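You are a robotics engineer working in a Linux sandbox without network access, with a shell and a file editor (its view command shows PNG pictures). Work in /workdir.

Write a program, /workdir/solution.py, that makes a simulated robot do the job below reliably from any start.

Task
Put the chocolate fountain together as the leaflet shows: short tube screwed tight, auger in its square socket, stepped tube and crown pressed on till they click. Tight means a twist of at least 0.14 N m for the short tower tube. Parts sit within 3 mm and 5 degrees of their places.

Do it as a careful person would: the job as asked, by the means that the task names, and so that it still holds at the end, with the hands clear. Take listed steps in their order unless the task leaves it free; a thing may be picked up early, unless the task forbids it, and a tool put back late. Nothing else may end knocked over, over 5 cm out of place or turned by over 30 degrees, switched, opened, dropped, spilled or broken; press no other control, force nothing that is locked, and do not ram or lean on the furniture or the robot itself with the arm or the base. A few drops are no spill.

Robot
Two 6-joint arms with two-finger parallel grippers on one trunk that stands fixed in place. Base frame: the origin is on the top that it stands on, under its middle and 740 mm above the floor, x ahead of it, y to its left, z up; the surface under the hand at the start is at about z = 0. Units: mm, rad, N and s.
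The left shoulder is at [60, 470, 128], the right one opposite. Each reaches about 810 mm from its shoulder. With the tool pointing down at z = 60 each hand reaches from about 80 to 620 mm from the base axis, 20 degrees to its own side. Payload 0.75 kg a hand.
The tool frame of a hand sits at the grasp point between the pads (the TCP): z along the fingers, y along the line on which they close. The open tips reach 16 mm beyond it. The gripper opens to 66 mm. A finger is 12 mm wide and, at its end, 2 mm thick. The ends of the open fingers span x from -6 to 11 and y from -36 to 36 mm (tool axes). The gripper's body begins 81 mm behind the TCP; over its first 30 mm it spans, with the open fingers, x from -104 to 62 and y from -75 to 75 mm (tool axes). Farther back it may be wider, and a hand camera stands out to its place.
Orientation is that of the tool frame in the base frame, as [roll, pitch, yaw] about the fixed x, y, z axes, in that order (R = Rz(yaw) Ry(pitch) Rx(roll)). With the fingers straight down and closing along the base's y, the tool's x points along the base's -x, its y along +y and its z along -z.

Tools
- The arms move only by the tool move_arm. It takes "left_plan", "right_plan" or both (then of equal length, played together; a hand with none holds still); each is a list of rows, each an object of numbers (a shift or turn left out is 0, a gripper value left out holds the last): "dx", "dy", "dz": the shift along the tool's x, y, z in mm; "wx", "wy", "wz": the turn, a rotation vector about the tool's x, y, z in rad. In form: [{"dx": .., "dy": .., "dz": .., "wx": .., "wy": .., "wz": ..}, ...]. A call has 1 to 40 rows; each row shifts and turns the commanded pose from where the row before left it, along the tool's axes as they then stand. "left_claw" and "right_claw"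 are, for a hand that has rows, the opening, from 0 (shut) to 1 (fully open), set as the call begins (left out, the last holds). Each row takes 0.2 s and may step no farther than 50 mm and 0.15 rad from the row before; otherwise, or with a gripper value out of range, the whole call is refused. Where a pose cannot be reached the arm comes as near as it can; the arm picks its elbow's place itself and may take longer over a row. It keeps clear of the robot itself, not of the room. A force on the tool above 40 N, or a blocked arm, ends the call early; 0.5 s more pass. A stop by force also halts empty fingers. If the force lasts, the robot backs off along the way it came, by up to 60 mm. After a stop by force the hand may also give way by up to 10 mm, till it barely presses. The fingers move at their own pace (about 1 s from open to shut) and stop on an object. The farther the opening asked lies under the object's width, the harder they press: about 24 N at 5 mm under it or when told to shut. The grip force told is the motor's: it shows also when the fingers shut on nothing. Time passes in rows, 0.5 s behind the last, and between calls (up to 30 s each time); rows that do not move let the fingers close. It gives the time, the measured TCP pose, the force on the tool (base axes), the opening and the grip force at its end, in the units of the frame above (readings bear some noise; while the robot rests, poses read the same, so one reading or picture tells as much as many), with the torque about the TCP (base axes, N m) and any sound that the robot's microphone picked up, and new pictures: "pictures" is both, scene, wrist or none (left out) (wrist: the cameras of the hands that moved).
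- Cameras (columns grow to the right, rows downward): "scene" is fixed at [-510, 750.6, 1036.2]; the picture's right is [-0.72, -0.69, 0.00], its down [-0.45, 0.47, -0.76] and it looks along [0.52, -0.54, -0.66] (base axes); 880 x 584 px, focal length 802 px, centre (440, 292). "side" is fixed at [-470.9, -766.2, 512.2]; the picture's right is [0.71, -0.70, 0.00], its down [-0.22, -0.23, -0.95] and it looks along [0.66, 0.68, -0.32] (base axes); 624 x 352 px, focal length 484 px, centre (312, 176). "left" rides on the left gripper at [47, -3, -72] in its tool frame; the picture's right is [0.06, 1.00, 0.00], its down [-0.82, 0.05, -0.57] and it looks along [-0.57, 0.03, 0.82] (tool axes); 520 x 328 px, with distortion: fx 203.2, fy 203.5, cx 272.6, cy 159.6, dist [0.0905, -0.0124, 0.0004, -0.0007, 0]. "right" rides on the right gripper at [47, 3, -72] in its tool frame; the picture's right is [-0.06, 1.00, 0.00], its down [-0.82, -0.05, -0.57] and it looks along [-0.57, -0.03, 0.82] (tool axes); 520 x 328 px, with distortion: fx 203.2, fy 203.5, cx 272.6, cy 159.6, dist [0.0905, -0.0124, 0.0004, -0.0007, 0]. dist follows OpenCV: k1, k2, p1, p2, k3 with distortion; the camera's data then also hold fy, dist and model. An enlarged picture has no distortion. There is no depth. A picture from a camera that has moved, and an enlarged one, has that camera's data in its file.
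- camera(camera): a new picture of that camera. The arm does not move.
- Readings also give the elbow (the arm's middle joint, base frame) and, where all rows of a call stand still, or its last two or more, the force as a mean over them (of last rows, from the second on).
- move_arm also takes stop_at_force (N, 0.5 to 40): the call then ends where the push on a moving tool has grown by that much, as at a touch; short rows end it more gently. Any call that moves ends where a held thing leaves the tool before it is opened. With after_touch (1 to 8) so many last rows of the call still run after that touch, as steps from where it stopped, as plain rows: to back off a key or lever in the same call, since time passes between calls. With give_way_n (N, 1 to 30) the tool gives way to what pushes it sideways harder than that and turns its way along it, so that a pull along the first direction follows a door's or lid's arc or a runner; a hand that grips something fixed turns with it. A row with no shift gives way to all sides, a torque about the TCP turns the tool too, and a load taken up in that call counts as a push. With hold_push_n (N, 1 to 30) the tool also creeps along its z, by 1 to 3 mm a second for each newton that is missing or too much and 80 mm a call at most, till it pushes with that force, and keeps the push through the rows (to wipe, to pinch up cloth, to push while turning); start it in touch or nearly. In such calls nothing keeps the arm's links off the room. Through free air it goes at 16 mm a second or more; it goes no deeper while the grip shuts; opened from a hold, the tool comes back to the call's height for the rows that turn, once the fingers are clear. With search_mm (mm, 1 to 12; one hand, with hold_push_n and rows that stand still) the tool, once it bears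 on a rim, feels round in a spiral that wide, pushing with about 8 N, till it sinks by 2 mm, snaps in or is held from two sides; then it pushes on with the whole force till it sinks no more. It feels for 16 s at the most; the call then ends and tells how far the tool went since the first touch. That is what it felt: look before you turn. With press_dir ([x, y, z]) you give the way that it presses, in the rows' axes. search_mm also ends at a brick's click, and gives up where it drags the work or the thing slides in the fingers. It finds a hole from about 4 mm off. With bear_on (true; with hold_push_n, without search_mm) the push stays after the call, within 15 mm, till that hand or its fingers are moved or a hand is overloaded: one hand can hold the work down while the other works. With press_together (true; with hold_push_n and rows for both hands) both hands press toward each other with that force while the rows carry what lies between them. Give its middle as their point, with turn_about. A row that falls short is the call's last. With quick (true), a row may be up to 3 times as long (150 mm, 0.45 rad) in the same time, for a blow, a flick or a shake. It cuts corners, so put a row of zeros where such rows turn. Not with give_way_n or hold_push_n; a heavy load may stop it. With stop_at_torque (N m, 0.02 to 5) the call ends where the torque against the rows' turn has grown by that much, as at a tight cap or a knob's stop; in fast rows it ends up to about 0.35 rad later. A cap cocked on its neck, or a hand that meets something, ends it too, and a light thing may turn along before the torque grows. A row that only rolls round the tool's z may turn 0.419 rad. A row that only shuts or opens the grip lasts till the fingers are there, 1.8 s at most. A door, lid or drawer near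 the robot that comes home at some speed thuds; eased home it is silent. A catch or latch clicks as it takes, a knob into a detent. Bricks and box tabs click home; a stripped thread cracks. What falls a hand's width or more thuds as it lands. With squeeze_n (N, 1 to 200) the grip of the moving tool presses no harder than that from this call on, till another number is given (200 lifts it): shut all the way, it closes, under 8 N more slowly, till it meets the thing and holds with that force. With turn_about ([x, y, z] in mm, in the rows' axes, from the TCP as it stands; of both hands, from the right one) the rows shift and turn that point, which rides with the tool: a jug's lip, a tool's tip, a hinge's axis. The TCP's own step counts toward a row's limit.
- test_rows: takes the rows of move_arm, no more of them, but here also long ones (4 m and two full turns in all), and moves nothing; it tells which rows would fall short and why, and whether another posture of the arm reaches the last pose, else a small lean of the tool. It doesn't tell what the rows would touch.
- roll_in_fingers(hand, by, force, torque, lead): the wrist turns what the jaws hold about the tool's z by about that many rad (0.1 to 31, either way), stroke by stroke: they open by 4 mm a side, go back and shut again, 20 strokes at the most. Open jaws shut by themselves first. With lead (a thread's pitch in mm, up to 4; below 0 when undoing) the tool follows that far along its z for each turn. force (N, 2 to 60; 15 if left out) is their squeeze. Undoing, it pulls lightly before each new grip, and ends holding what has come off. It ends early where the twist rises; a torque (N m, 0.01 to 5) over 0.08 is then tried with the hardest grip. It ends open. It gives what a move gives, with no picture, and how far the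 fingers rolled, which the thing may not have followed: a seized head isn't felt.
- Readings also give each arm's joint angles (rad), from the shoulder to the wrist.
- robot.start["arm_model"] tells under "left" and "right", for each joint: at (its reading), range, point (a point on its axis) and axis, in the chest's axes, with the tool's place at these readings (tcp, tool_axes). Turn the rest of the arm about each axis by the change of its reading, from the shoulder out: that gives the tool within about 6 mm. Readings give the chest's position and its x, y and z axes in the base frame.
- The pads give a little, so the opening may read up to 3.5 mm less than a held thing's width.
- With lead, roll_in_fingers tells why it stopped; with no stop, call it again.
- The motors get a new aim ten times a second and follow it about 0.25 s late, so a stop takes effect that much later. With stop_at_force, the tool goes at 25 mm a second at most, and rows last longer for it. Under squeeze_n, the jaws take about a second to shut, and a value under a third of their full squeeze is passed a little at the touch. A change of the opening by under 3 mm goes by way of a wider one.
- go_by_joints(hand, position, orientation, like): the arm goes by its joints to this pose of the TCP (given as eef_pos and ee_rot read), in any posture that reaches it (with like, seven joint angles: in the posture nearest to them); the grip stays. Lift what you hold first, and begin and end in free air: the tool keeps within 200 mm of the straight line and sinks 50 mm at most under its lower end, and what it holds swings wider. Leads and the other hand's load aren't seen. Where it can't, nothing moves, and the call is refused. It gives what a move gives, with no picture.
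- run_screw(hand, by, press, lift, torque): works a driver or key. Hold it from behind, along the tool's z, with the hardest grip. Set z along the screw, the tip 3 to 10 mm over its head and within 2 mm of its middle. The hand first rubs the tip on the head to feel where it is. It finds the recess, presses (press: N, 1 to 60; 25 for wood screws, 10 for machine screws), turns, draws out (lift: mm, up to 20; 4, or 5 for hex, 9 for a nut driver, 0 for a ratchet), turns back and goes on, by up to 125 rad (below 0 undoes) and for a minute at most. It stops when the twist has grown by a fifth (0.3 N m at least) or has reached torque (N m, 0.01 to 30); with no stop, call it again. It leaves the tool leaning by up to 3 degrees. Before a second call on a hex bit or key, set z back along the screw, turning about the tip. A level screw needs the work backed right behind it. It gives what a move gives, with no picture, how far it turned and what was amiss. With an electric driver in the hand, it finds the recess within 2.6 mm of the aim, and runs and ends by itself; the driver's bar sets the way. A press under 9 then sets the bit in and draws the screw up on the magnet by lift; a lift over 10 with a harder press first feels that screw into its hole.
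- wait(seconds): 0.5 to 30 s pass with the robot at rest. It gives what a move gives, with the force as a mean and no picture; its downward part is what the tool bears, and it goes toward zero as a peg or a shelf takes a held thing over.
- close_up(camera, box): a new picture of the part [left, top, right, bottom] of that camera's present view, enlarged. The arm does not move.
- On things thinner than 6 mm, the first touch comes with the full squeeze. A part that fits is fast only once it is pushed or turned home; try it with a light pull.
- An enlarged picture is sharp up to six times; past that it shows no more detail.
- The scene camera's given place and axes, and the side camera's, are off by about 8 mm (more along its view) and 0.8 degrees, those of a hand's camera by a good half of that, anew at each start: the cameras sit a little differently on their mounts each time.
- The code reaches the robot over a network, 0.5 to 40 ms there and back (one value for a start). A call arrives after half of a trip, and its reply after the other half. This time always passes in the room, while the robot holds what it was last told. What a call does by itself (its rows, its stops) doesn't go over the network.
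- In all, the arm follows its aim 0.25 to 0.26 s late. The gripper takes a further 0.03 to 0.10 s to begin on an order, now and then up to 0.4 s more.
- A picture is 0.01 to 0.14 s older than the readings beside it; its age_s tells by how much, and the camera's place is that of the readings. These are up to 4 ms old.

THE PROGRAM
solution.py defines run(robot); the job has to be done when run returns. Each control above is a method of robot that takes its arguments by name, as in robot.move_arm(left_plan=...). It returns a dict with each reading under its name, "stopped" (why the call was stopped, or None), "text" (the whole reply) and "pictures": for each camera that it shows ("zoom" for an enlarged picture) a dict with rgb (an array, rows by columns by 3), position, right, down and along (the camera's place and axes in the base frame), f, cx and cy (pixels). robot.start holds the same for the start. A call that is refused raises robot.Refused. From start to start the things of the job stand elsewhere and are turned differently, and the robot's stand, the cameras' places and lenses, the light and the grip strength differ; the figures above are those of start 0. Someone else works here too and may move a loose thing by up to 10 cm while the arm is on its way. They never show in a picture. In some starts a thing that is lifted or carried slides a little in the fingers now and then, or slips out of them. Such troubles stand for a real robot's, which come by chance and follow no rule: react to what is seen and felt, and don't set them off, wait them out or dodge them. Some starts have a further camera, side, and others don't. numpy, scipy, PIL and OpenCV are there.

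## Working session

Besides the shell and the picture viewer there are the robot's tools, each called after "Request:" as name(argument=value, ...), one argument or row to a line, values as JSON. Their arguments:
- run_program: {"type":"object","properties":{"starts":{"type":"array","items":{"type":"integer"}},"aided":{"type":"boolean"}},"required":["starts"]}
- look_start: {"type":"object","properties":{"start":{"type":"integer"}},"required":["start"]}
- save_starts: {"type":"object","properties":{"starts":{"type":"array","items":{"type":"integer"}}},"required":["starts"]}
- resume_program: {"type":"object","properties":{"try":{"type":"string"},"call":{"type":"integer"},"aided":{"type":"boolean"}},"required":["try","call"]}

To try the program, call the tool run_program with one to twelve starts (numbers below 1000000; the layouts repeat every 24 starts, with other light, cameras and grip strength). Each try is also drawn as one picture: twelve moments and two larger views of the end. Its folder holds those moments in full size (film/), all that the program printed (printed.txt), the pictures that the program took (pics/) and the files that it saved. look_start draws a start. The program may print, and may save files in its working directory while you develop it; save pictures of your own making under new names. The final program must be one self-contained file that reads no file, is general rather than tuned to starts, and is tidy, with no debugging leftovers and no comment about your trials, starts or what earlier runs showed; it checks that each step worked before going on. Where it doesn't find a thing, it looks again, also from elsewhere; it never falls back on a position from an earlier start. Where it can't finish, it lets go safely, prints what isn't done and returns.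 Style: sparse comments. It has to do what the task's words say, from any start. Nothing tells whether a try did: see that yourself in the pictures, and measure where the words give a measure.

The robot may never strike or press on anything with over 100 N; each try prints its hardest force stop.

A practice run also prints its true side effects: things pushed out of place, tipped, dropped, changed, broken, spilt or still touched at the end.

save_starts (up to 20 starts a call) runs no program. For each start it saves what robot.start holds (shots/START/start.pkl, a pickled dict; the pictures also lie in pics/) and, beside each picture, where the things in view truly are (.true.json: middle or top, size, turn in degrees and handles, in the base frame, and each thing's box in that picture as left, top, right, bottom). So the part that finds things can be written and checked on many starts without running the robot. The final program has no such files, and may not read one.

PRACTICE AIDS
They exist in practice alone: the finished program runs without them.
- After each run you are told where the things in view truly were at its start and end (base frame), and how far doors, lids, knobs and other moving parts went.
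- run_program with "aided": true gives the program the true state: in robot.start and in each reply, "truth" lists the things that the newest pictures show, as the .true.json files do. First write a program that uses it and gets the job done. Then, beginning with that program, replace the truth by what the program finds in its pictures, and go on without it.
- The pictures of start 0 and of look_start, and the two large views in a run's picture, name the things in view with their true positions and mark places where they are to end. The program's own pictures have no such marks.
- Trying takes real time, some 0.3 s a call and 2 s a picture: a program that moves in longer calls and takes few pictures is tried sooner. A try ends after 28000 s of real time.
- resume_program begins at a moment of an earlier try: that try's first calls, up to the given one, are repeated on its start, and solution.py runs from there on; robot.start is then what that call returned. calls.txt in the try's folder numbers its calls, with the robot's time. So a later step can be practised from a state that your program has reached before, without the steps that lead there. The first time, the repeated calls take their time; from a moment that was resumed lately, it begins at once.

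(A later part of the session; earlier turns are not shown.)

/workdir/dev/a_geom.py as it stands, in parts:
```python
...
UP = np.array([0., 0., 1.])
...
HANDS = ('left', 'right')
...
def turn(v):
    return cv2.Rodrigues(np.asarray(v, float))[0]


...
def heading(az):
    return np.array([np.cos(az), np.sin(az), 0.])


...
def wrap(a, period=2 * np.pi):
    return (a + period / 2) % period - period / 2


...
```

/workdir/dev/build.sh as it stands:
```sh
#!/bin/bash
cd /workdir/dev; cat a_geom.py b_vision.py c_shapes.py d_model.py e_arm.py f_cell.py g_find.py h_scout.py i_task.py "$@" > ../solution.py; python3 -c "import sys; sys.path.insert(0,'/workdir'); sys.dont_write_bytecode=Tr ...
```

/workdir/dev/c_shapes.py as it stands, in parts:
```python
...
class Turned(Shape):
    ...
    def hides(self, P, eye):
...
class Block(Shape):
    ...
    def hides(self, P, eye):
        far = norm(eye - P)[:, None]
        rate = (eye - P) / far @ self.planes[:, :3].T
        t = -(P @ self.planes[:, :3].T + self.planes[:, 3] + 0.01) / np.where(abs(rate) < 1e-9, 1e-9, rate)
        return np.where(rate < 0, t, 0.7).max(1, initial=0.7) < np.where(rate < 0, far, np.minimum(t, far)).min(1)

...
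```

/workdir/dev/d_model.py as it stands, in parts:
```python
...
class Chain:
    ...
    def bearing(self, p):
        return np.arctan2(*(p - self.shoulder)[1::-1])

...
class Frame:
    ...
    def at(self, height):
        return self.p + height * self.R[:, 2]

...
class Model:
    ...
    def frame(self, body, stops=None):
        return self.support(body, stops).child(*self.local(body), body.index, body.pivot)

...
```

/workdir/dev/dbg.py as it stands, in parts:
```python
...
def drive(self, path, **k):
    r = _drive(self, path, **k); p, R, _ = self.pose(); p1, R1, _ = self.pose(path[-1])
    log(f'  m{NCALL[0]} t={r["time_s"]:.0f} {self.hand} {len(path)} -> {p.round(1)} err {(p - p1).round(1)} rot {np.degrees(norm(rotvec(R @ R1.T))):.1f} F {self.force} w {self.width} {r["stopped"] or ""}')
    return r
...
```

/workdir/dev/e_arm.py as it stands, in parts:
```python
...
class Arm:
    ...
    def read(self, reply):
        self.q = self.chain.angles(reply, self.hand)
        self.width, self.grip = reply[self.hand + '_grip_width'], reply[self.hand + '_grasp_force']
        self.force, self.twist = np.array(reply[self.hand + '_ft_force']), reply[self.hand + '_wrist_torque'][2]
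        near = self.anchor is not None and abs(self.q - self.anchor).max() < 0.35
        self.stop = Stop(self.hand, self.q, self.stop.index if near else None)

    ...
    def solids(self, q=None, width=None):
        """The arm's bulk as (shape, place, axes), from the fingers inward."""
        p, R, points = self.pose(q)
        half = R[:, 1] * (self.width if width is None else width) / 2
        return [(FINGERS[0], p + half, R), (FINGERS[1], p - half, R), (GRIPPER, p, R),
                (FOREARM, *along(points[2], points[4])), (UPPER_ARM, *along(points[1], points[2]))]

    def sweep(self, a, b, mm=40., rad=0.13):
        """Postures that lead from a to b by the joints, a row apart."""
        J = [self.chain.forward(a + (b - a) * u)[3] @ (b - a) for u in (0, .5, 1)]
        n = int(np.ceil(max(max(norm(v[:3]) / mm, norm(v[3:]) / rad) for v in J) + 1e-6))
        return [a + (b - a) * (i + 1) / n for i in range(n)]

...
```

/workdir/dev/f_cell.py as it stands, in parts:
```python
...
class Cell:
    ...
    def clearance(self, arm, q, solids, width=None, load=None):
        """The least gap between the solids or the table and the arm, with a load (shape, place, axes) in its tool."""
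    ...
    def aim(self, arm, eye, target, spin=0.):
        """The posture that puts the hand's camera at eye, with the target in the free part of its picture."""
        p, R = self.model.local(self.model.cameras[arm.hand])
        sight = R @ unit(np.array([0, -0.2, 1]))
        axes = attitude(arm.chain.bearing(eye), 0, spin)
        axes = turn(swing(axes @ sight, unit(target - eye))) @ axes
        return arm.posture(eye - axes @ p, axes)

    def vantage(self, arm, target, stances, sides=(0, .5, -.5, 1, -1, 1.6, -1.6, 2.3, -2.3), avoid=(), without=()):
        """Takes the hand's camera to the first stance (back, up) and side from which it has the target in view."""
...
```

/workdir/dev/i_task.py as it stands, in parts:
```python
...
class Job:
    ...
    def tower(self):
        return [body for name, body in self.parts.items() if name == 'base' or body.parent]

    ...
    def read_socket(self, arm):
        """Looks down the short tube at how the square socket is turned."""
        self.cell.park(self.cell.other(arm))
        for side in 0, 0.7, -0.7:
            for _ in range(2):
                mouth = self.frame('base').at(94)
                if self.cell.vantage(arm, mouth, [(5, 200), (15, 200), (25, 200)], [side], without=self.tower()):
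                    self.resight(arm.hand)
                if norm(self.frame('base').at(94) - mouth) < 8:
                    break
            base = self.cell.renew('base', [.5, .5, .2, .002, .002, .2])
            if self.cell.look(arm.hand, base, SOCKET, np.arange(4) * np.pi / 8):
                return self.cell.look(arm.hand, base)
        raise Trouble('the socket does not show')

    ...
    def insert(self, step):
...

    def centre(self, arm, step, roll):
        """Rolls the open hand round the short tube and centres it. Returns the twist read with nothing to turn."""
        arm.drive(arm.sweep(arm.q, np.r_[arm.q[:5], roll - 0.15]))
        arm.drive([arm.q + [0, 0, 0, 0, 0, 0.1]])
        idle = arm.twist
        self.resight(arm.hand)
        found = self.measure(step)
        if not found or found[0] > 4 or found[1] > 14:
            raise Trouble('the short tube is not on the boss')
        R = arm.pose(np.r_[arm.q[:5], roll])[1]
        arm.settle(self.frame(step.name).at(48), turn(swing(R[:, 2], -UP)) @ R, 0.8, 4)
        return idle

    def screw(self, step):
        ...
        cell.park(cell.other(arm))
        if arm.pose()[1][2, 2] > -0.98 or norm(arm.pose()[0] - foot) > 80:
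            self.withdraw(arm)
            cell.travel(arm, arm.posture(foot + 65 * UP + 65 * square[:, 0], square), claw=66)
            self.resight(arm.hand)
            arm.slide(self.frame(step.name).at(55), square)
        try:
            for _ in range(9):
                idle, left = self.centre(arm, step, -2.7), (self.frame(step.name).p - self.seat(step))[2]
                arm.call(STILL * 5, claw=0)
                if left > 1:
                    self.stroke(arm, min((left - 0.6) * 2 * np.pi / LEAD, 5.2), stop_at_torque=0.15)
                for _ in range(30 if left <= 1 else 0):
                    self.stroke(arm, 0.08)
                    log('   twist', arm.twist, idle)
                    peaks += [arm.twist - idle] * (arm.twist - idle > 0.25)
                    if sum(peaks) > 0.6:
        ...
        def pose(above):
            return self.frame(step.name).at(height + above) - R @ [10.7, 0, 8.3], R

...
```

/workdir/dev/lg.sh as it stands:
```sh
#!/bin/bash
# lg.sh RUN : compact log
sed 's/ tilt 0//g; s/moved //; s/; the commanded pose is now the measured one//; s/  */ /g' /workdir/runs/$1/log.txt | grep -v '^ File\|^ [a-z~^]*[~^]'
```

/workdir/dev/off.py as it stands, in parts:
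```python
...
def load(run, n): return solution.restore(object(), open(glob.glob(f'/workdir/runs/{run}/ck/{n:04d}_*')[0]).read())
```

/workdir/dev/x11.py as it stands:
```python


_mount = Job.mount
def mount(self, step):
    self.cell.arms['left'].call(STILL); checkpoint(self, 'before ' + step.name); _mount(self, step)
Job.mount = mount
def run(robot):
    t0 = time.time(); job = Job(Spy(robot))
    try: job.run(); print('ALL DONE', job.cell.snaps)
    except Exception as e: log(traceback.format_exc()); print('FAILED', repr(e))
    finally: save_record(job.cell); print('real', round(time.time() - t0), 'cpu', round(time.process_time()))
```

```bash
cd /workdir/dev; ./lg.sh 020_start0 | sed -n '/=====/,$p' | cut -c1-220 | head -150
```

```text
===== short tube right 0 [33.41 63.19]
 > 87 move_arm {'right_claw': 1.0} w 66.0 66.0
 m87 t=154 right 12 -> [ 442.4 -226.1 113.9] err [ 1.9 -3. -5.3] rot 0.7 F [-10.3 -7.2 -1.8] w 66.0 
 look 88 right short tube d=184 q=0.55 n=896 [-0.28 -0.02 0.02] 0.1deg chi 0 | true [445.0, -221.0, 38.0] off [-4.5 -2.2 -0.5]
 m89 t=155 right 1 -> [ 440.6 -220.9 106.6] err [ 0.1 2.3 -0.4] rot 0.2 F [11. 6.4 1.5] w 66.0 
 m90 t=157 right 4 -> [ 440.1 -222.3 58.3] err [-0.4 0.9 0.3] rot 0.2 F [2.2 2.1 3.9] w 66.0 
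 m91 t=158 right 1 -> [ 440.1 -222.4 52.6] err [-0.4 0.8 0.5] rot 0.2 F [1.6 2.2 4. ] w 66.0 
 look 92 right short tube d=125 q=0.59 n=803 [-0.14 -0.05 0.24] 0.1deg chi 1 | true [445.0, -221.0, 38.0] off [-4.5 -2.3 -0.5]
 > 93 move_arm {'right_claw': 0.0} w 66.0 49.4
 m94 t=162 right 5 -> [ 437.8 -224.2 113.5] err [-2.1 -1.5 -6. ] rot 0.8 F [ 0.4 -0.9 -7.8] w 49.4 
 look 95 right short tube* d=125 q=0.61 n=601 [1. 0.03 0.18] 0.2deg chi 0 | true [442.0, -222.0, 98.0] tilt 1 off [-4.3 -2.2 0.4]
 m96 t=166 left 12 -> [234.4 115.5 159.4] err [-2.7 -0.9 -2.6] rot 0.7 F [ 2.6 -0.3 5. ] w 66.0 
 look 97 left base d=284 q=0.71 n=434 [ 0.2 0.29 -0.06] 0.1deg chi 0 | true [300.0, 0.0, 52.0] off [-2.9 -1. 0. ]
 m98 t=169 right 10 -> [292.4 0.1 169. ] err [-4.7 1.3 -2.5] rot 0.6 F [ -9.7 -19.1 -8.3] w 49.2 
 look 99 right short tube* d=125 q=0.57 n=596 [ 0.03 -1.41 1.32] 0.2deg chi 0 | true [296.0, 1.0, 152.0] tilt 1 off [-3.6 -1. 0.1]
 look 100 left base d=284 q=0.69 n=360 [0.18 0.09 0.05] 0.0deg chi 0 | true [300.0, 0.0, 52.0] off [-2.7 -1. 0. ]
 m101 t=171 right 1 -> [301.2 -0.9 155.1] err [ 3.7 0. -3.2] rot 0.6 F [ 9.6 20.7 4.3] w 49.2 
 look 102 right short tube* d=126 q=0.58 n=607 [0.02 0.03 0.02] 0.0deg chi 0 | true [304.0, 0.0, 138.0] off [-2.8 -1. 0.4]
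 look 103 left short tube* d=235 q=0.60 n=358 [ 0.32 -0.18 0.33] 0.1deg chi 0 | true [304.0, 0.0, 138.0] off [-2.7 -1.1 0.2]
 look 104 left base d=284 q=0.69 n=356 [0.05 0.25 0.01] 0.0deg chi 1 | true [300.0, 0.0, 52.0] off [-2.8 -1.1 0.1]
 look 105 right base d=223 q=0.80 n=145 [0.28 0.13 0.06] 0.0deg chi 0 | true [300.0, 0.0, 52.0] off [-2.9 -1. 0.1]
 m106 t=173 right 1 -> [299.4 -1.4 151.2] err [ 2.2 -0.6 -1.2] rot 0.4 F [10. 19.8 3.2] w 49.2 
 m107 t=174 right 1 -> [297.8 -0.5 150.8] err [ 0.6 0.1 -0.1] rot 0.3 F [ 6.6 14.3 1.1] w 49.2 
 m108 t=175 right 1 -> [297.6 -0.8 150.2] err [ 0.4 -0.1 -0.4] rot 0.0 F [10. 19.9 2.5] w 49.2 
 m109 t=177 right 4 -> [297.8 -0.2 142.9] err [0.5 0.5 2.6] rot 0.3 F [ 7.6 16. 3.3] w 49.2 
 look 110 right short tube* d=126 q=0.58 n=605 [ 0.06 -0.76 -0.61] 1.3deg chi 0 | true [301.0, 1.0, 126.0] tilt 1 off [-3.3 -1.4 0.2]
gate Gate(part='base', high=94, low=0, tight=True) 0 [ 0.43 -0.11 1.83] -> [ 0.26 -0.09 -5.37]
 > 111 move_arm {'right_claw': 1.0} w 66.0 66.0
 m112 t=182 left 13 -> [279.7 472.3 378. ] err [-0.1 2.2 -0.3] rot 1.0 F [-0.6 -0.7 -6.8] w 66.0 
 m113 t=187 right 22 -> [297.3 -0.9 148.1] err [-0.3 -0.2 4.2] rot 0.4 F [ -5.7 -14. -5.2] w 66.0 
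 m114 t=188 right 1 -> [297.7 -0.2 148.2] err [0.5 0.7 0.1] rot 0.4 F [-2.2 -6.4 -3.2] w 66.0 
 look 115 right base d=217 q=0.74 n=217 [-0.41 -0.26 0.03] 0.1deg chi 0 | true [300.0, 0.0, 52.0] off [-2.9 -0.6 0.1]
 look left short tube: not in view
 look 116 right short tube d=132 q=0.63 n=654 [ 0.04 -3.25 5.2 ] 0.9deg chi 0 | true [300.0, 0.0, 120.0] off [-2.7 -0.7 0.1]
MEASURE short tube [ 0.18 -0.16 4.56] [-0.13 0.1 0. ] 0 short tube: [300.0, 0.0, 120.0] turn 119.0 base: [300.0, 0.0, 52.0] turn -90.0
 m117 t=191 right 2 -> [297.1 1.8 133.4] err [-0.2 2.5 2.8] rot 0.7 F [2.3 4. 5.2] w 66.0 
 m118 t=192 right 1 -> [297.2 -0.6 127.8] err [-0. 0.1 -2.8] rot 0.2 F [ 8.2 17.9 3.9] w 66.0 
 m119 t=193 right 1 -> [296.8 -1.4 128.5] err [-0.5 -0.7 -2.1] rot 0.4 F [-1.5 -2.3 -4.8] w 66.0 
 m120 t=194 right 1 -> [297.5 -0.4 130.8] err [0.2 0.3 0.2] rot 0.1 F [-1.3 -5.1 -4.8] w 66.0 
 > 121 move_arm {'right_claw': 0.0} w 66.0 48.4
 > 122 move_arm {'stop_at_torque': 0.15} w 66.0 48.2
 > 123 move_arm {'stop_at_torque': 0.15} w 66.0 48.2
 m123 t=208 right 38 -> [296.4 0.4 129.2] err [-0.5 -0.2 0.9] rot 0.3 F [-4.7 -7.2 -0.8] w 48.2 
 > 124 move_arm {'right_claw': 1.0} w 66.0 66.0
 m126 t=219 right 42 -> [296.5 -0.1 129.3] err [-0.2 -0.2 0.2] rot 0.2 F [-4.1 -7.8 -3.5] w 66.0 
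 m127 t=220 right 1 -> [296.7 -0.1 129.4] err [ 0.2 -0. 0.1] rot 0.3 F [-4.6 -9. -3.2] w 66.0 
 look 128 right base d=199 q=0.74 n=125 [-0.39 -0.39 -0.48] 0.1deg chi 0 | true [300.0, 0.0, 52.0] off [-2.7 -0. 0.1]
 look left short tube: not in view
 look 129 right short tube d=119 q=0.60 n=623 [-0.02 -1.27 2.01] 0.1deg chi 0 | true [300.0, 0.0, 118.0] off [-2.6 -0.3 -0.2]
MEASURE short tube [ 0.07 -0.28 2.2 ] [ 0.03 0.11 -0. ] 0 short tube: [300.0, 0.0, 118.0] turn -180.0 base: [300.0, 0.0, 52.0] turn -90.0
 m130 t=222 right 1 -> [297.8 0.1 130. ] err [0.4 0.4 1.7] rot 0.4 F [ -5.2 -12.4 -3.4] w 66.0 
 m131 t=223 right 1 -> [298. 0.2 128.2] err [ 0.6 0.5 -0. ] rot 0.4 F [3.4 6. 5.3] w 66.0 
 m132 t=224 right 1 -> [297.3 0.4 128.5] err [-0.1 0.7 0.2] rot 0.1 F [-2.4 -3.9 0.3] w 66.0 
 > 133 move_arm {'right_claw': 0.0} w 66.0 48.8
 > 134 move_arm {'stop_at_torque': 0.15} w 66.0 48.6
 m134 t=234 right 23 -> [297. -1.2 127.3] err [-0.7 -1.2 1.2] rot 0.5 F [3.6 3.8 1. ] w 48.6 
 > 135 move_arm {'right_claw': 1.0} w 66.0 65.6
 m136 t=241 right 26 -> [297.7 0.2 127.9] err [-0.3 -0.6 0.7] rot 0.3 F [-1.9 -3.3 -1.9] w 65.6 
 m137 t=242 right 1 -> [296.4 -1. 128.1] err [-1.4 -1.2 0.2] rot 0.8 F [-4.3 -8.6 -3.8] w 65.6 
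 look 138 right base d=197 q=0.75 n=134 [-0.02 0.5 0.19] 0.1deg chi 0 | true [300.0, 0.0, 52.0] off [-3.1 -0.4 0.1]
 look left short tube: not in view
 look 139 right short tube d=120 q=0.59 n=631 [ 0.01 -0.87 1.24] 0.1deg chi 0 | true [300.0, 0.0, 116.0] off [-3. -0.6 0.3]
MEASURE short tube [ 0.1 -0.25 0.69] [-0.03 0.17 0. ] 0 short tube: [300.0, 0.0, 116.0] turn 1.0 base: [300.0, 0.0, 52.0] turn -90.0
 m140 t=245 right 1 -> [297.2 -0.8 127.8] err [ 0.2 -0.1 1. ] rot 0.2 F [ -5.4 -11. -1.6] w 65.6 
 m141 t=246 right 1 -> [297.2 -0.7 127.8] err [ 0.2 -0.1 1. ] rot 0.2 F [ -5. -11.4 -1.1] w 65.6 
 m142 t=246 right 1 -> [297.1 -1. 125.9] err [ 0. -0.4 -0.9] rot 0.3 F [ -8. -15. -3.1] w 65.6 
 m143 t=247 right 1 -> [297.3 0.5 126. ] err [ 0.2 1.1 -0.8] rot 0.2 F [ 7.1 15.2 3.2] w 65.6 
 > 144 move_arm {'right_claw': 0.0} w 66.0 48.8
 m145 t=250 right 1 -> [296.6 -0.9 125.9] err [ 0. -0. 0.] rot 0.2 F [-1.1 -2.8 1.4] w 48.8 
 twist 0.18 0.12
 m146 t=251 right 1 -> [296.6 -0.9 125.9] err [ 0. -0. 0.1] rot 0.2 F [-1. -2. 0.8] w 48.8 
 twist 0.18 0.12
 m147 t=252 right 1 -> [296.6 -0.7 125.7] err [ 0.1 0.1 -0. ] rot 0.6 F [0.9 1.6 2.7] w 48.8 
 twist 0.13 0.12
 m148 t=253 right 1 -> [296.6 -0.7 125.8] err [ 0. -0. 0.1] rot 0.1 F [-0.6 -2.5 0.4] w 48.8 
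 twist 0.16 0.12
 m149 t=254 right 1 -> [296.6 -0.7 125.8] err [ 0. -0. 0.1] rot 0.1 F [-1. -3.1 1.6] w 48.8 
 twist 0.15 0.12
 m150 t=255 right 1 -> [296.6 -0.6 125.7] err [-0. 0. 0.] rot 0.0 F [ 0.1 -3.1 1.2] w 48.8 
 twist 0.13 0.12
 m151 t=256 right 1 -> [296.6 -0.6 125.7] err [ 0. -0. 0.1] rot 0.5 F [-0.1 -2.2 0.7] w 48.8 
 twist 0.18 0.12
 m152 t=257 right 1 -> [296.6 -0.6 125.7] err [ 0. -0. 0.1] rot 0.5 F [-0.1 -1.9 0.9] w 48.8 
 twist 0.17 0.12
 m153 t=258 right 1 -> [296.6 -0.6 125.6] err [-0. -0. 0.] rot 0.1 F [-0.9 -1.8 0.6] w 48.8 
 twist 0.19 0.12
 m154 t=259 right 1 -> [296.6 -0.6 125.6] err [0.1 0. 0.1] rot 0.5 F [-0.2 -3.5 0.5] w 48.8 
 twist 0.17 0.12
 m155 t=260 right 1 -> [296.6 -0.6 125.6] err [-0. -0. 0.1] rot 0.5 F [1.6 1.9 3. ] w 48.8 
 twist 0.15 0.12
 m156 t=260 right 1 -> [296.7 -0.4 125.5] err [0.1 0.2 0. ] rot 0.3 F [1. 1. 2.7] w 48.8 
 twist 0.18 0.12
 m157 t=261 right 1 -> [296.7 -0.4 125.5] err [-0. -0. 0.1] rot 0.3 F [1.2 1.3 1.7] w 48.8 
 twist 0.19 0.12
 m158 t=262 right 1 -> [296.8 -0.4 125.4] err [ 0. -0. -0.] rot 0.3 F [1.6 1.4 1.7] w 48.8 
 twist 0.28 0.12
 m159 t=263 right 1 -> [296.7 -0.6 125.3] err [-0.1 -0.2 0. ] rot 0.6 F [0.6 1.7 2.5] w 48.8 
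 twist 0.34 0.12
 m160 t=264 right 1 -> [296.7 -0.6 125.3] err [-0. -0. 0.1] rot 0.9 F [2.1 2.9 3. ] w 48.8 
 twist 0.38 0.12
 m161 t=265 right 1 -> [296.8 -0.6 125.2] err [ 0.1 -0. 0. ] rot 1.0 F [1.9 0.9 1.9] w 48.8 
 twist 0.38 0.12
 m162 t=266 right 1 -> [296.8 -0.4 125.2] err [0. 0.1 0.1] rot 1.0 F [1.8 1.1 2.3] w 48.8 
 twist 0.41 0.12
 > 163 move_arm {'right_claw': 1.0} w 66.0 65.6
 > 164 move_arm {'right_claw': 1.0} w 66.0 65.6
 m164 t=271 right 11 -> [297.7 0.7 124.4] err [ 0.5 1.1 -1. ] rot 1.0 F [-1.7 -4.1 -2. ] w 65.6 
 m165 t=272 right 6 -> [267.4 -61.9 159.3] err [ 0.6 0.3 -0. ] rot 0.4 F [ 5.8 13. 1.9] w 65.6 
 look left base: not in view
 look 166 right base d=250 q=0.71 n=265 [ 0.01 -0.77 -0.5 ] 0.1deg chi 0 | true [300.0, 0.0, 52.0] off [-3.4 -1. 0.1]
 look left short tube: not in view
 look 167 right short tube d=183 q=0.65 n=710 [0.12 0.03 0.59] 0.2deg chi 0 | true [300.0, 0.0, 116.0] off [-3.3 -1. -0.2]
MEASURE short tube [0.12 0.06 0.23] [ 0.05 0.09 -0. ] 0 short tube: [300.0, 0.0, 116.0] turn -74.0 base: [300.0, 0.0, 52.0] turn -90.0
CHECKPOINT 168 before auger
===== auger right 35 [44.86 63.24]
 > 169 move_arm {'right_claw': 1.0} w 66.0 65.6
 m169 t=280 right 10 -> [ 125.9 -273. 244.5] err [-0.4 -2.1 5. ] rot 1.2 F [2.4 4.1 5.5] w 65.6 
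 look 170 right auger d=277 q=0.44 n=143 [ 1.24 0.41 -0.97] 0.4deg chi 2 | true [132.0, -268.0, 101.0] off [-4. -1.4 -0.2]
 m171 t=282 right 2 -> [ 125.9 -270. 226.5] err [ 0.1 1.5 -1.7] rot 0.5 F [2.2 0.7 4.8] w 65.6 
 m172 t=283 right 2 -> [ 126.5 -272.7 202.2] err [ 0.6 -1.3 2. ] rot 0.2 F [-0.3 2.9 5.8] w 65.6 
 m173 t=284 right 1 -> [ 126.8 -271.2 192.8] err [ 0.9 0.2 -1.4] rot 0.5 F [1.1 0.4 3.6] w 65.6 
 m174 t=285 right 1 -> [ 126. -273.3 196.4] err [ 0.1 -1.8 2.3] rot 0.8 F [-1. 0.3 -1.5] w 65.6 
 m175 t=286 right 1 -> [ 125.1 -271.1 193.1] err [-0.8 0.3 -1.1] rot 0.4 F [-0.5 -2.4 -1.2] w 65.6 
 look 176 right auger d=228 q=0.53 n=305 [ 0.1 -0.11 0.42] 0.1deg chi 1 | true [132.0, -268.0, 101.0] off [-3.9 -1.3 -0.4]
 > 177 move_arm {'right_claw': 0.0} w 66.0 10.4
 m178 t=290 right 4 -> [ 125. -272. 234.] err [-1.2 -0.6 -4.8] rot 0.4 F [ 1.4 -3.1 -6.9] w 10.4 
 look 179 right auger* d=228 q=0.52 n=244 [-0.41 -0.09 0.07] 0.2deg chi 0 | true [131.0, -270.0, 142.0] off [-3.8 -0.5 -0.4]
 m180 t=294 right 10 -> [ 281.9 -469.7 378. ] err [ 1.6 -0. -0.3] rot 0.8 F [-3.9 2.3 -9.1] w 10.4 
 look left base: not in view
 look left base: not in view
 look left base: not in view
TROUBLE Trouble('the socket does not show') auger: [262.0, -467.0, 289.0] turn -152.0 tilt 18
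 look left base: not in view
 look left base: not in view
 look left base: not in view
TROUBLE Trouble('the socket does not show') auger: [262.0, -467.0, 289.0] turn -152.0 tilt 18
 look left base: not in view
 look left base: not in view
 look left base: not in view
TROUBLE Trouble('the socket does not show') auger: [262.0, -467.0, 289.0] turn -152.0 tilt 18
 look left base: not in view
 look left base: not in view
 look left base: not in view
TROUBLE Trouble('the socket does not show') auger: [262.0, -467.0, 289.0] turn -152.0 tilt 18
 look left base: not in view
 look left base: not in view
 look left base: not in view
TROUBLE Trouble('the socket does not show') auger: [262.0, -467.0, 289.0] turn -152.0 tilt 18
 look left base: not in view
 look left base: not in view
```

```bash
cd /workdir/dev; cat off.py; cat ck.sh; ls old; grep -n "SOCKET" -B14 -A6 old/*task* | head -80
```

```text
# offline: load a checkpoint against the built solution
import sys, types; sys.dont_write_bytecode=True; sys.path.insert(0,'/workdir')
from solution import *
import solution, glob
def load(run, n): return solution.restore(object(), open(glob.glob(f'/workdir/runs/{run}/ck/{n:04d}_*')[0]).read())
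#!/bin/bash
# ck.sh RUN NUMBER -> ck.py with the checkpoint
f=$(ls /workdir/runs/$1/ck/$(printf %04d $2)_*); echo "CK = '$(cat $f)'" > /workdir/dev/ck.py; echo $f
base0.py
cal1.py
cal2.py
cal3.py
cal4.py
e1.py
e2.py
e_arm1.py
fr1.py
fr2.py
geo1.py
geo2.py
h_task.py
h_task1.py
i_task_v1.py
vis0.py
vis1.py
x3.py
x4.py
x5.py
x6.py
old/i_task_v1.py-305-            try:
old/i_task_v1.py-306-                self.take(step, arm, pitch, az)
old/i_task_v1.py-307-                break
old/i_task_v1.py-308-            except Moved as e:
old/i_task_v1.py-309-                log(e)
old/i_task_v1.py-310-                self.scout.find('stand' if step.name == 'auger' else step.name)
old/i_task_v1.py-311-        self.insert(step, arm, pitch, to)
old/i_task_v1.py-312-        self.finish(step, arm)
old/i_task_v1.py-313-
old/i_task_v1.py-314-    def finish(self, step, arm):
old/i_task_v1.py-315-        self.let_go(step, arm)
old/i_task_v1.py-316-        if step.name == 'short tube':
old/i_task_v1.py-317-            self.screw(step)
old/i_task_v1.py-318-            if self.cell.vantage(arm, self.frame('base').at(94), [(5, 200), (15, 200), (25, 200)], without=[self.parts[n] for n in self.tower]):
old/i_task_v1.py:319:                self.cell.look(arm.hand, self.parts['base'], SOCKET, np.arange(4) * np.pi / 8)
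old/i_task_v1.py-320-        else:
old/i_task_v1.py-321-            self.withdraw(arm)
old/i_task_v1.py-322-        for camera in HANDS:
old/i_task_v1.py-323-            self.cell.look(camera, self.parts[step.name])
old/i_task_v1.py-324-        f = self.frame(step.name)
old/i_task_v1.py-325-        log('PLACED', step.name, f.p - self.frame('base').p, np.degrees(swing(UP, f.R[:, 2])), truth(step.name, 'base'))
```

```bash
cd /workdir/dev; cat > /tmp/t1.py <<'E'
import sys; sys.path.insert(0,'/workdir/dev')
from off import *
job,=load('020_start0',168); cell=job.cell
for h in HANDS:
  arm=cell.arms[h]
  target=job.frame('base').at(94)
  for back,up in [(5,200),(15,200),(25,200),(15,170)]:
    for side in (0,.7,-.7):
        az = arm.chain.bearing(target) + side
        eye = target - back * heading(az) + up * UP
        q = cell.aim(arm, eye, target, np.clip(wrap(arm.chain.bearing(eye) - az), -2.4, 2.4))
        print(h,back,up,side,q, q is not None and (cell.clearance(arm,q,cell.solids()), [bool(shape.hides((target - p)[None] @ R, (eye - p) @ R)[0]) for shape, p, R in cell.solids(job.tower())].count(True)))
E
cd /tmp; python3 t1.py
```

```text
left 5 200 0 None False
left 5 200 0.7 None False
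left 5 200 -0.7 None False
left 15 200 0 None False
left 15 200 0.7 None False
left 15 200 -0.7 None False
left 25 200 0 None False
left 25 200 0.7 None False
left 25 200 -0.7 None False
left 15 170 0 None False
left 15 170 0.7 None False
left 15 170 -0.7 None False
right 5 200 0 None False
right 5 200 0.7 None False
right 5 200 -0.7 None False
right 15 200 0 None False
right 15 200 0.7 None False
right 15 200 -0.7 None False
right 25 200 0 None False
right 25 200 0.7 None False
right 25 200 -0.7 None False
right 15 170 0 None False
right 15 170 0.7 None False
right 15 170 -0.7 None False
```

```bash
cd /tmp; sed -i 's/for side in (0,.7,-.7)/for side in (1,-1,1.6,-1.6,2.3,-2.3,2.7,-2.7)/; s/\[(5,200),(15,200),(25,200),(15,170)\]/[(5,200),(15,200)]/' t1.py; python3 t1.py
```

```text
left 5 200 1 None False
left 5 200 -1 None False
left 5 200 1.6 [0.94 0.7  0.63 0.38 1.82 1.61] (np.float64(37.76823920265195), 0)
left 5 200 -1.6 [ 1.28  0.75  0.55 -0.44  1.89 -1.48] (np.float64(37.809071707986185), 0)
left 5 200 2.3 [0.97 0.4  1.15 0.3  1.36 2.21] (np.float64(37.7887788858192), 0)
left 5 200 -2.3 [ 1.26  0.42  1.12 -0.36  1.4  -2.06] (np.float64(37.819211489632785), 0)
left 5 200 2.7 [0.98 0.38 1.18 0.28 1.32 2.31] (np.float64(37.80194687496483), 0)
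left 5 200 -2.7 [ 1.25  0.4   1.15 -0.35  1.36 -2.16] (np.float64(37.817044367693576), 0)
left 15 200 1 None False
left 15 200 -1 None False
left 15 200 1.6 [0.97 0.7  0.63 0.33 1.82 1.62] (np.float64(38.265531493294155), 0)
left 15 200 -1.6 [ 1.25  0.74  0.54 -0.38  1.89 -1.5 ] (np.float64(38.301661545322), 0)
left 15 200 2.3 [1.   0.44 1.07 0.25 1.42 2.25] (np.float64(38.28406074161666), 0)
left 15 200 -2.3 [ 1.23  0.46  1.04 -0.32  1.46 -2.1 ] (np.float64(38.31091590661272), 0)
left 15 200 2.7 [1.   0.43 1.08 0.24 1.4  2.34] (np.float64(38.387534644155146), 0)
left 15 200 -2.7 [ 1.23  0.45  1.05 -0.31  1.44 -2.2 ] (np.float64(38.28747760846243), 0)
right 5 200 1 None False
right 5 200 -1 None False
right 5 200 1.6 [ 1.28  0.77  0.46 -0.44  1.93 -1.59] (np.float64(30.83003917637913), 0)
right 5 200 -1.6 [0.95 0.7  0.58 0.39 1.82 1.55] (np.float64(48.632509553161775), 0)
right 5 200 2.3 [ 1.26  0.42  1.07 -0.36  1.42 -2.16] (np.float64(48.59110297747548), 0)
right 5 200 -2.3 [0.98 0.39 1.11 0.29 1.36 2.14] (np.float64(48.62184514625018), 0)
right 5 200 2.7 [ 1.26  0.39  1.11 -0.35  1.38 -2.25] (np.float64(48.52789634760352), 0)
right 5 200 -2.7 [0.99 0.37 1.14 0.27 1.32 2.24] (np.float64(48.685621402346804), 0)
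right 15 200 1 None False
right 15 200 -1 None False
right 15 200 1.6 [ 1.26  0.77  0.45 -0.39  1.93 -1.61] (np.float64(31.629527858790304), 0)
right 15 200 -1.6 [0.98 0.7  0.57 0.33 1.83 1.56] (np.float64(49.201723278322156), 0)
right 15 200 2.3 [ 1.24  0.46  0.99 -0.32  1.48 -2.2 ] (np.float64(49.16116053920729), 0)
right 15 200 -2.3 [1.01 0.43 1.03 0.24 1.42 2.18] (np.float64(49.18876253321512), 0)
right 15 200 2.7 [ 1.24  0.45  1.   -0.32  1.46 -2.29] (np.float64(48.95954832525352), 0)
right 15 200 -2.7 [1.01 0.43 1.04 0.23 1.41 2.28] (np.float64(49.44874674464777), 0)
```

```bash
cd /workdir/dev; python3 - <<'E'
s=open('i_task.py').read()
s=s.replace("""        for side in 0, 0.7, -0.7:
            for _ in range(2):
                mouth = self.frame('base').at(94)
                if self.cell.vantage(arm, mouth, [(5, 200), (15, 200), (25, 200)], [side], without=self.tower()):
""","""        for sides in (1.8, -1.8, 2.3, -2.3), (-2.3, 2.3, -1.8, 1.8), (2.7, -2.7, 1.5, -1.5):
            for _ in range(2):
                mouth = self.frame('base').at(94)
                if self.cell.vantage(arm, mouth, [(5, 200), (15, 200), (25, 220)], sides, without=self.tower()):
""")
open('i_task.py','w').write(s)
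E
./build.sh dbg.py x11.py
```

```text
(no output)
```

Request:
run_program(
  starts=[4,3],
  aided=true,
)

```text
start 4: the program ran to its end; ended at 741 s after 479 calls; force stops 0; side effects: none; picture: runs/021_start4/film.png
truly, at the start (base frame, mm): fountain auger middle [137.0, -176.0, 101.0], turned -114.0 degrees; large fountain tier middle [296.0, 230.0, 21.0], turned 172.0 degrees; middle fountain tier middle [368.0, -227.0, 19.0], turned 132.0 degrees; small fountain tier middle [388.0, -400.0, 17.0], turned -139.0 degrees; short tower tube middle [502.0, -297.0, 38.0], turned 82.0 degrees; stepped tower tube middle [253.0, 365.0, 56.0], turned 28.0 degrees; fountain crown middle [114.0, 284.0, 16.0], turned 106.0 degrees; fountain base middle [300.0, 0.0, 52.0], turned -90.0 degrees; fountain leaflet middle [545.0, 314.0, 133.0], turned -92.0 degrees; auger stand middle [137.0, -176.0, 11.0], turned -114.0 degrees
truly, at the end (base frame, mm): fountain auger middle [300.0, 0.0, 174.0], turned -95.0 degrees; large fountain tier middle [301.0, -1.0, 128.0], turned 125.0 degrees; middle fountain tier middle [300.0, 0.0, 174.0], turned -164.0 degrees; small fountain tier middle [299.0, 0.0, 214.0], turned -5.0 degrees; short tower tube middle [300.0, 0.0, 116.0], turned -54.0 degrees; stepped tower tube middle [300.0, 0.0, 197.0], turned -91.0 degrees; fountain crown middle [300.0, 0.0, 257.0], turned -148.0 degrees; fountain leaflet middle [545.0, 314.0, 133.0], turned -92.0 degrees
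large tier Moved('large tier')
ALL DONE 2
real 1091 cpu 207

start 3: the program ran to its end; ended at 351 s after 201 calls; force stops 0; side effects: none; picture: runs/021_start3/film.png
truly, at the start (base frame, mm): fountain auger middle [87.0, -116.0, 101.0], turned -75.0 degrees; large fountain tier middle [287.0, 288.0, 21.0], turned -105.0 degrees; middle fountain tier middle [478.0, -182.0, 19.0], turned 80.0 degrees; small fountain tier middle [207.0, -153.0, 17.0], turned 7.0 degrees; short tower tube middle [157.0, -295.0, 38.0], turned -137.0 degrees; stepped tower tube middle [100.0, 46.0, 56.0], turned -96.0 degrees; fountain crown middle [107.0, 172.0, 16.0], turned 89.0 degrees; auger stand middle [87.0, -116.0, 11.0], turned -75.0 degrees; fountain base middle [300.0, 50.0, 52.0], turned -90.0 degrees; fountain leaflet middle [573.0, 246.0, 133.0], turned -88.0 degrees
truly, at the end (base frame, mm): fountain auger middle [87.0, -116.0, 101.0], turned -75.0 degrees; large fountain tier middle [287.0, 288.0, 21.0], turned -105.0 degrees; middle fountain tier middle [478.0, -182.0, 19.0], turned 80.0 degrees; small fountain tier middle [207.0, -153.0, 17.0], turned 7.0 degrees; short tower tube middle [300.0, 50.0, 120.0], turned 131.0 degrees; stepped tower tube middle [100.0, 46.0, 56.0], turned -96.0 degrees; fountain crown middle [107.0, 172.0, 16.0], turned 89.0 degrees; fountain base middle [300.0, 50.0, 52.0], turned -90.0 degrees; auger stand middle [87.0, -116.0, 11.0], turned -75.0 degrees; fountain leaflet middle [573.0, 246.0, 133.0], turned -88.0 degrees
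short tube Trouble('the wrist does not turn that far')
short tube Trouble('the wrist does not turn that far')
short tube Trouble('the wrist does not turn that far')
short tube Trouble('the wrist does not turn that far')
short tube Trouble('the wrist does not turn that far')
short tube Trouble('the wrist does not turn that far')
FAILED Trouble('the short tube is not in its place')
real 416 cpu 69
```

```bash
cd /workdir/dev; ./lg.sh 021_start3 | sed -n '/=====/,$p' | cut -c1-200 | sed -n '1p;22,70p'; echo; ./lg.sh 021_start4 | grep -E "=====|gate|SEAT|MEASURE|PRESS|HEARD|TROUBLE|REJ" | cut -c1-200
```

```text
===== short tube right 25 [170.75 80.37]
 look 107 left base d=285 q=0.71 n=347 [ 0.15 0.08 -0.25] 0.0deg chi 1 | true [300.0, 50.0, 52.0] off [-1.8 -1.2 0.2]
 look 108 right base d=214 q=0.61 n=180 [-0.07 0.11 0.37] 0.1deg chi 1 | true [300.0, 50.0, 52.0] off [-1.8 -1.1 0.2]
 m109 t=198 right 1 -> [298.7 47.6 150.4] err [ 0.9 0.2 -0.2] rot 0.4 F [ 5.7 10.9 -0.3] w 48.8 
 m110 t=199 right 1 -> [298.6 47.6 150.4] err [0.6 0.1 0.3] rot 0.0 F [ 6.2 10.5 -0.2] w 48.8 
 m111 t=200 right 1 -> [298.9 48.1 150.5] err [0.9 0.5 0.4] rot 0.2 F [ 7.2 12.5 0.7] w 48.8 
 m112 t=201 right 1 -> [298.1 48.1 150.1] err [ 0.2 0.7 -0.1] rot 0.1 F [ 7. 13.5 1.8] w 48.8 
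 m113 t=202 right 1 -> [298. 47.2 146.6] err [ 0. -0.3 -3.2] rot 0.2 F [ 6.2 14.3 -0.8] w 48.8 
 m114 t=203 right 4 -> [298.4 47.2 142.3] err [ 0.5 -0.2 3.7] rot 0.3 F [2.5 3.8 2.7] w 48.8 
 look 115 right short tube* d=128 q=0.52 n=673 [ 0. -0.01 -0.05] 0.0deg chi 0 | true [301.0, 50.0, 127.0] off [-2.2 -1.4 0.4]
gate Gate(part='base', high=94, low=0, tight=True) 0 [ 0.08 -0.47 0.01] -> [ 0.61 -0.33 -4.26]
 > 116 move_arm {'right_claw': 1.0} w 65.9 65.9
 m117 t=207 right 6 -> [283.7 -30.2 178.7] err [-0.9 -0.4 5.4] rot 0.4 F [ 5.6 12.4 3. ] w 65.9 
 m118 t=211 right 16 -> [ 274.4 -475.3 380.6] err [-5.6 -5.4 2.6] rot 1.4 F [2.6 0. 3.2] w 65.9 
 > 119 move_arm {'left_claw': 1.0} w 65.9 65.9
 m119 t=213 left 6 -> [269.2 104.3 154.7] err [ 2.6 -0.7 -0.3] rot 0.3 F [-4.8 9.5 -3.7] w 65.9 
 look 120 left base d=259 q=0.72 n=250 [-0.41 -0.19 -0.1 ] 0.1deg chi 0 | true [300.0, 50.0, 52.0] off [-2.1 -1.2 0.2]
 m121 t=216 left 5 -> [299.5 47.5 144.3] err [ 0.9 -1. -0.6] rot 0.3 F [-5.9 11.9 -3. ] w 65.9 
 m122 t=221 left 22 -> [299.7 48.1 144.8] err [0.4 0.4 0.5] rot 0.3 F [-1. 1.9 -0.7] w 65.9 
 m123 t=222 left 1 -> [299.4 48. 144.8] err [-0.4 -0.1 -0. ] rot 0.4 F [ 0.1 0.7 -0.6] w 65.9 
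 look 124 left base d=229 q=0.72 n=227 [ 0.32 -0.24 -0.32] 0.2deg chi 0 | true [300.0, 50.0, 52.0] off [-2. -1.5 0.2]
 look 125 left short tube d=143 q=0.58 n=686 [ 0.03 -3.41 6.23] 0.2deg chi 0 | true [300.0, 50.0, 120.0] off [-2.2 -1.4 0.5]
 look right short tube: not in view
MEASURE short tube [-0.18 0.07 4.78] [ 0.04 -0. 0. ] 0 short tube: [300.0, 50.0, 120.0] turn 132.0 base: [300.0, 50.0, 52.0] turn -90.0
 m126 t=224 left 1 -> [298.2 48.8 128.2] err [ 0.4 0.3 -2.8] rot 0.2 F [ 8.6 -12.5 0.9] w 65.9 
 m127 t=225 left 1 -> [298. 47. 132.7] err [ 0.2 -1.6 1.8] rot 0.3 F [ 4.1 -7.6 -1.9] w 65.9 
 m128 t=226 left 1 -> [298. 47.9 130.9] err [ 0.2 -0.6 -0.1] rot 0.1 F [ 3.5 -7.4 0. ] w 65.9 
 > 129 move_arm {'left_claw': 0.0} w 47.6 65.9
 > 130 move_arm {'left_claw': 1.0} w 65.5 65.9
 m130 t=232 left 21 -> [298. 48.5 131.2] err [-0.3 0.1 0.3] rot 0.1 F [ 1.1 -1.3 0.4] w 65.5 
TROUBLE Trouble('the wrist does not turn that far') short tube: [300.0, 50.0, 120.0] turn 132.0 base: [300.0, 50.0, 52.0] turn -90.0
 m131 t=234 left 6 -> [262.1 107.1 165.5] err [-0.1 -1.6 -0.7] rot 0.2 F [ 6.9 -9.5 0.5] w 65.5 
 > 132 move_arm {'left_claw': 1.0} w 65.5 65.9
 m132 t=235 left 1 -> [264.2 102.5 148.7] err [-1.7 -2.7 0.7] rot 0.5 F [-0.6 -1.4 3.1] w 65.5 
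 look 133 left base d=254 q=0.70 n=245 [-0.08 -0.26 -0.38] 0.0deg chi 0 | true [300.0, 50.0, 52.0] off [-2.3 -1.3 0.2]
 m134 t=238 left 5 -> [295.8 48.1 137.5] err [-1.7 -0.7 -0.5] rot 0.2 F [-8.5 10.2 -3.2] w 65.5 
 m135 t=243 left 22 -> [295.6 48.4 136.7] err [-0.1 0.1 -0.8] rot 0.1 F [-2.7 3.2 -3.6] w 65.5 
 m136 t=244 left 1 -> [295.2 48.6 136.8] err [-0.4 0.2 0.1] rot 0.4 F [-4.3 6.5 -2.6] w 65.5 
 look 137 left base d=220 q=0.77 n=230 [ 0.23 -0.63 -0.2 ] 0.1deg chi 0 | true [300.0, 50.0, 52.0] off [-1.9 -1.7 0.2]
 look 138 left short tube d=141 q=0.56 n=712 [-0.17 -0.11 0.22] 0.0deg chi 0 | true [300.0, 50.0, 120.0] off [-2. -1.5 0.2]
 look right short tube: not in view
MEASURE short tube [-0.13 0.2 4.54] [ 0.06 -0.03 0. ] 0 short tube: [300.0, 50.0, 120.0] turn 132.0 base: [300.0, 50.0, 52.0] turn -90.0
 m139 t=246 left 1 -> [298.4 48.3 131.8] err [ 0.4 -0.2 1.1] rot 0.4 F [ 0.4 -0.6 3.6] w 65.5 
 m140 t=247 left 1 -> [298.6 48.8 131.4] err [0.6 0.4 0.6] rot 0.3 F [-5.8 9.5 -2.7] w 65.5 
 m141 t=248 left 1 -> [298.6 48.9 131.1] err [0.6 0.4 0.3] rot 0.2 F [-6.7 10.6 -2.8] w 65.5 
 m142 t=248 left 1 -> [299. 49.3 129.2] err [ 1. 0.9 -1.5] rot 0.5 F [-2.5 6.6 0.3] w 65.5 
 > 143 move_arm {'left_claw': 0.0} w 47.6 65.9
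 > 144 move_arm {'left_claw': 1.0} w 65.5 65.9
 m144 t=255 left 21 -> [298.4 48.7 129.3] err [-1.2 1.2 0.1] rot 0.5 F [-1.9 3.1 -1.8] w 65.5 
TROUBLE Trouble('the wrist does not turn that far') short tube: [300.0, 50.0, 120.0] turn 132.0 base: [300.0, 50.0, 52.0] turn -90.0

===== short tube right 0 [18.67 62.82]
gate Gate(part='base', high=94, low=0, tight=True) 0 [ 0.4 -0.37 1.26] -> [ 0.27 0.26 -10.07]
MEASURE short tube [-0.17 0.2 4.5 ] [-0.32 0.03 0. ] 0 short tube: [300.0, 0.0, 120.0] turn 126.0 base: [300.0, 0.0, 52.0] turn -90.0
MEASURE short tube [-0.49 0.27 1.95] [-0.08 0.16 0. ] 0 short tube: [300.0, 0.0, 118.0] turn -171.0 base: [300.0, 0.0, 52.0] turn -90.0
MEASURE short tube [-0.31 0.04 0.83] [-0.19 0.06 0. ] 0 short tube: [300.0, 0.0, 116.0] turn 37.0 base: [300.0, 0.0, 52.0] turn -90.0
MEASURE short tube [0.1 0.04 0.12] [-0. -0.02 0. ] 0 short tube: [300.0, 0.0, 116.0] turn -54.0 base: [300.0, 0.0, 52.0] turn -90.0
===== auger left 45 [-85.92 -62.94]
gate Gate(part='short tube', high=75, low=0, tight=False) 0 [ 1.23 -0.81 4.16] -> [-0.22 -1. -7.52]
gate Gate(part='base', high=94, low=0, tight=True) 0 [-0.84 0.15 2.63] -> [ 0.03 -0.05 -5.77]
SEAT 2 [-0.39 0.17 0.57] 0 auger: [300.0, 0.0, 174.0] turn -96.0
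MEASURE auger [ 0.04 0.04 -0.02] [-0.02 -0.01 0. ] 0 auger: [300.0, 0.0, 174.0] turn -95.0 base: [300.0, 0.0, 52.0] turn -90.0
===== large tier left 58 [ 27.02 -17.88]
 look 229 left large tier d=131 q=0.01 n=496 [0.74 1. 1.22] 0.1deg REJECTED | true [205.0, 191.0, 21.0] off [93.6 37.2 -0.1]
 look 230 left large tier d=131 q=0.04 n=423 [ 6.09 0.03 13.78] 0.1deg REJECTED | true [205.0, 191.0, 21.0] off [93.6 37.2 -0.1]
TROUBLE Moved('large tier') large tier: [205.0, 191.0, 21.0] turn 170.0 base: [300.0, 0.0, 52.0] turn -90.0
===== large tier left 58 [ 27.1 -17.88]
gate Gate(part='auger', high=191, low=26.8, tight=False) 0 [ 1.09 -0.41 2.23] -> [ 0.76 -1.3 -7.26]
gate Gate(part='short tube', high=75, low=26.8, tight=True) 0 [-1.19 -0.52 2.35] -> [-0.87 -1.61 -8.2 ]
SEAT 2 [ 0.06 -1.31 0.14] 0 large tier: [300.0, -1.0, 128.0] turn 125.0
MEASURE large tier [ 0.61 -0.91 0.2 ] [ 0.05 0.04 -0. ] 0 large tier: [301.0, -1.0, 128.0] turn 125.0 base: [300.0, 0.0, 52.0] turn -90.0
===== stepped tube left 35 [ 55.77 -62.93]
gate Gate(part='auger', high=191, low=0, tight=False) 0 [1.22 0.29 1.01] -> [ 1.09 0.47 -8.64]
gate Gate(part='auger', high=163, low=0, tight=False) 0 [-0.95 0.28 3.9 ] -> [ 0.51 0.62 -8.91]
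gate Gate(part='short tube', high=75, low=0, tight=True) 0 [0.03 0.09 3.48] -> [ 0.29 0.82 -7.23]
 HEARD 'snap'
SEAT 2 [ 0.14 -0.01 0.46] 1 stepped tube: [300.0, 0.0, 197.0] turn -91.0
MEASURE stepped tube [ 0.02 -0.17 0.44] [-0.01 0.01 0. ] 1 stepped tube: [300.0, 0.0, 197.0] turn -91.0 base: [300.0, 0.0, 52.0] turn -90.0
===== middle tier right 40 [-27.66 32.8 ]
gate Gate(part='auger', high=191, low=22.8, tight=False) 0 [ 1.31 -0.39 3.45] -> [ 0.23 -0.23 -7.85]
gate Gate(part='stepped tube', high=112, low=22.8, tight=False) 0 [-0.4 -0.01 4.15] -> [-0.4 0.32 -8.04]
gate Gate(part='stepped tube', high=74, low=22.8, tight=True) 0 [-0.04 0.57 3.99] -> [ 1.85 1.9 -0.61]
gate Gate(part='stepped tube', high=74, low=22.8, tight=True) 1 [0.44 0.35 5.86] -> [-0.01 -0.43 -6.68]
SEAT 2 [0.43 0.05 0.17] 1 middle tier: [300.0, 0.0, 175.0] turn -164.0 tilt 1
MEASURE middle tier [0.3 0.37 0.07] [-0.03 0.04 0. ] 1 middle tier: [300.0, 0.0, 174.0] turn -164.0 base: [300.0, 0.0, 52.0] turn -90.0
===== small tier right 25 [-72.8 62.79]
gate Gate(part='auger', high=191, low=18.8, tight=False) 0 [0.37 0.1 0.53] -> [ 0.64 0.15 -7.56]
gate Gate(part='stepped tube', high=112, low=18.8, tight=True) 0 [-0.72 0.63 2.83] -> [ 0.07 0.14 -8.86]
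SEAT 2 [-1.13 -0.46 -0.21] 1 small tier: [299.0, 0.0, 214.0] turn -5.0
MEASURE small tier [-0.51 -0.09 0.09] [ 0.03 0.04 -0. ] 1 small tier: [299.0, 0.0, 214.0] turn -5.0 base: [300.0, 0.0, 52.0] turn -90.0
===== crown left 25 [-168.48 -62.91]
gate Gate(part='auger', high=191, low=0, tight=False) 0 [ 0.86 -0.23 2.46] -> [ 1.14 -0.66 -9.27]
gate Gate(part='stepped tube', high=112, low=0, tight=True) 0 [0.36 0.06 4.21] -> [ 0.16 0.04 -9.09]
MEASURE crown [0.24 0.76 1.38] [-0.1 0.14 0. ] 1 crown: [300.0, 0.0, 258.0] turn -148.0 base: [300.0, 0.0, 52.0] turn -90.0
PRESS 2 1 crown: [300.0, 0.0, 258.0] turn -148.0 stepped tube: [300.0, 0.0, 197.0] turn -91.0 base: [300.0, 0.0, 52.0] turn -90.0
PRESS -1 1 crown: [300.0, 0.0, 258.0] turn -148.0 stepped tube: [300.0, 0.0, 197.0] turn -91.0 base: [300.0, 0.0, 52.0] turn -90.0
PRESS -4 1 crown: [300.0, 0.0, 258.0] turn -148.0 tilt 1 stepped tube: [300.0, 0.0, 197.0] turn -91.0 base: [300.0, 0.0, 52.0] turn -90.0
 HEARD 'snap'
PRESS -7 2 crown: [300.0, 0.0, 257.0] turn -148.0 stepped tube: [300.0, 0.0, 197.0] turn -91.0 base: [300.0, 0.0, 52.0] turn -90.0
MEASURE crown [ 0.62 0.89 -0.42] [ 0.01 0.06 -0. ] 2 crown: [300.0, 0.0, 257.0] turn -148.0 base: [300.0, 0.0, 52.0] turn -90.0
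```

```bash
cd /workdir/dev; python3 - <<'E'
s=open('i_task.py').read()
s=s.replace("""    def centre(self, arm, step, roll):
        \"\"\"Rolls the open hand round the short tube and centres it. Returns the twist read with nothing to turn.\"\"\"
        arm.drive(arm.sweep(arm.q, np.r_[arm.q[:5], roll - 0.15]))
        arm.drive([arm.q + [0, 0, 0, 0, 0, 0.1]])
""","""    def centre(self, arm, step):
        \"\"\"Rolls the open hand back round the short tube and centres it. Returns the twist read with nothing to turn.\"\"\"
        sense = np.sign(arm.chain.axes[5] @ arm.chain.R0[:, 2])
        arm.drive(arm.sweep(arm.q, np.r_[arm.q[:5], -2.85 * sense]))
        arm.drive([arm.q + [0, 0, 0, 0, 0, 0.1 * sense]])
""")
s=s.replace("R = arm.pose(np.r_[arm.q[:5], roll])[1]","R = arm.pose(np.r_[arm.q[:5], -2.7 * sense])[1]")
s=s.replace("self.centre(arm, step, -2.7)","self.centre(arm, step)")
open('i_task.py','w').write(s)
E
./build.sh dbg.py x11.py; cat > /tmp/t1.py <<'E'
import sys; sys.path.insert(0,'/workdir/dev')
from off import *
job,=load('020_start0',168); cell=job.cell
for h in HANDS:
  c=cell.arms[h].chain; print(h,c.axes[5]@c.R0[:,2], c.limits.T)
E
cd /tmp; python3 t1.py
```

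```text
left -0.9999996649263594 [[-3.05 -1.82  0.3  -3.05  0.15 -3.05]
 [ 3.05  1.22  3.11  3.05  2.2   3.05]]
right 0.9999996941743851 [[-3.05 -1.82  0.3  -3.05  0.15 -3.05]
 [ 3.05  1.22  3.11  3.05  2.2   3.05]]
```

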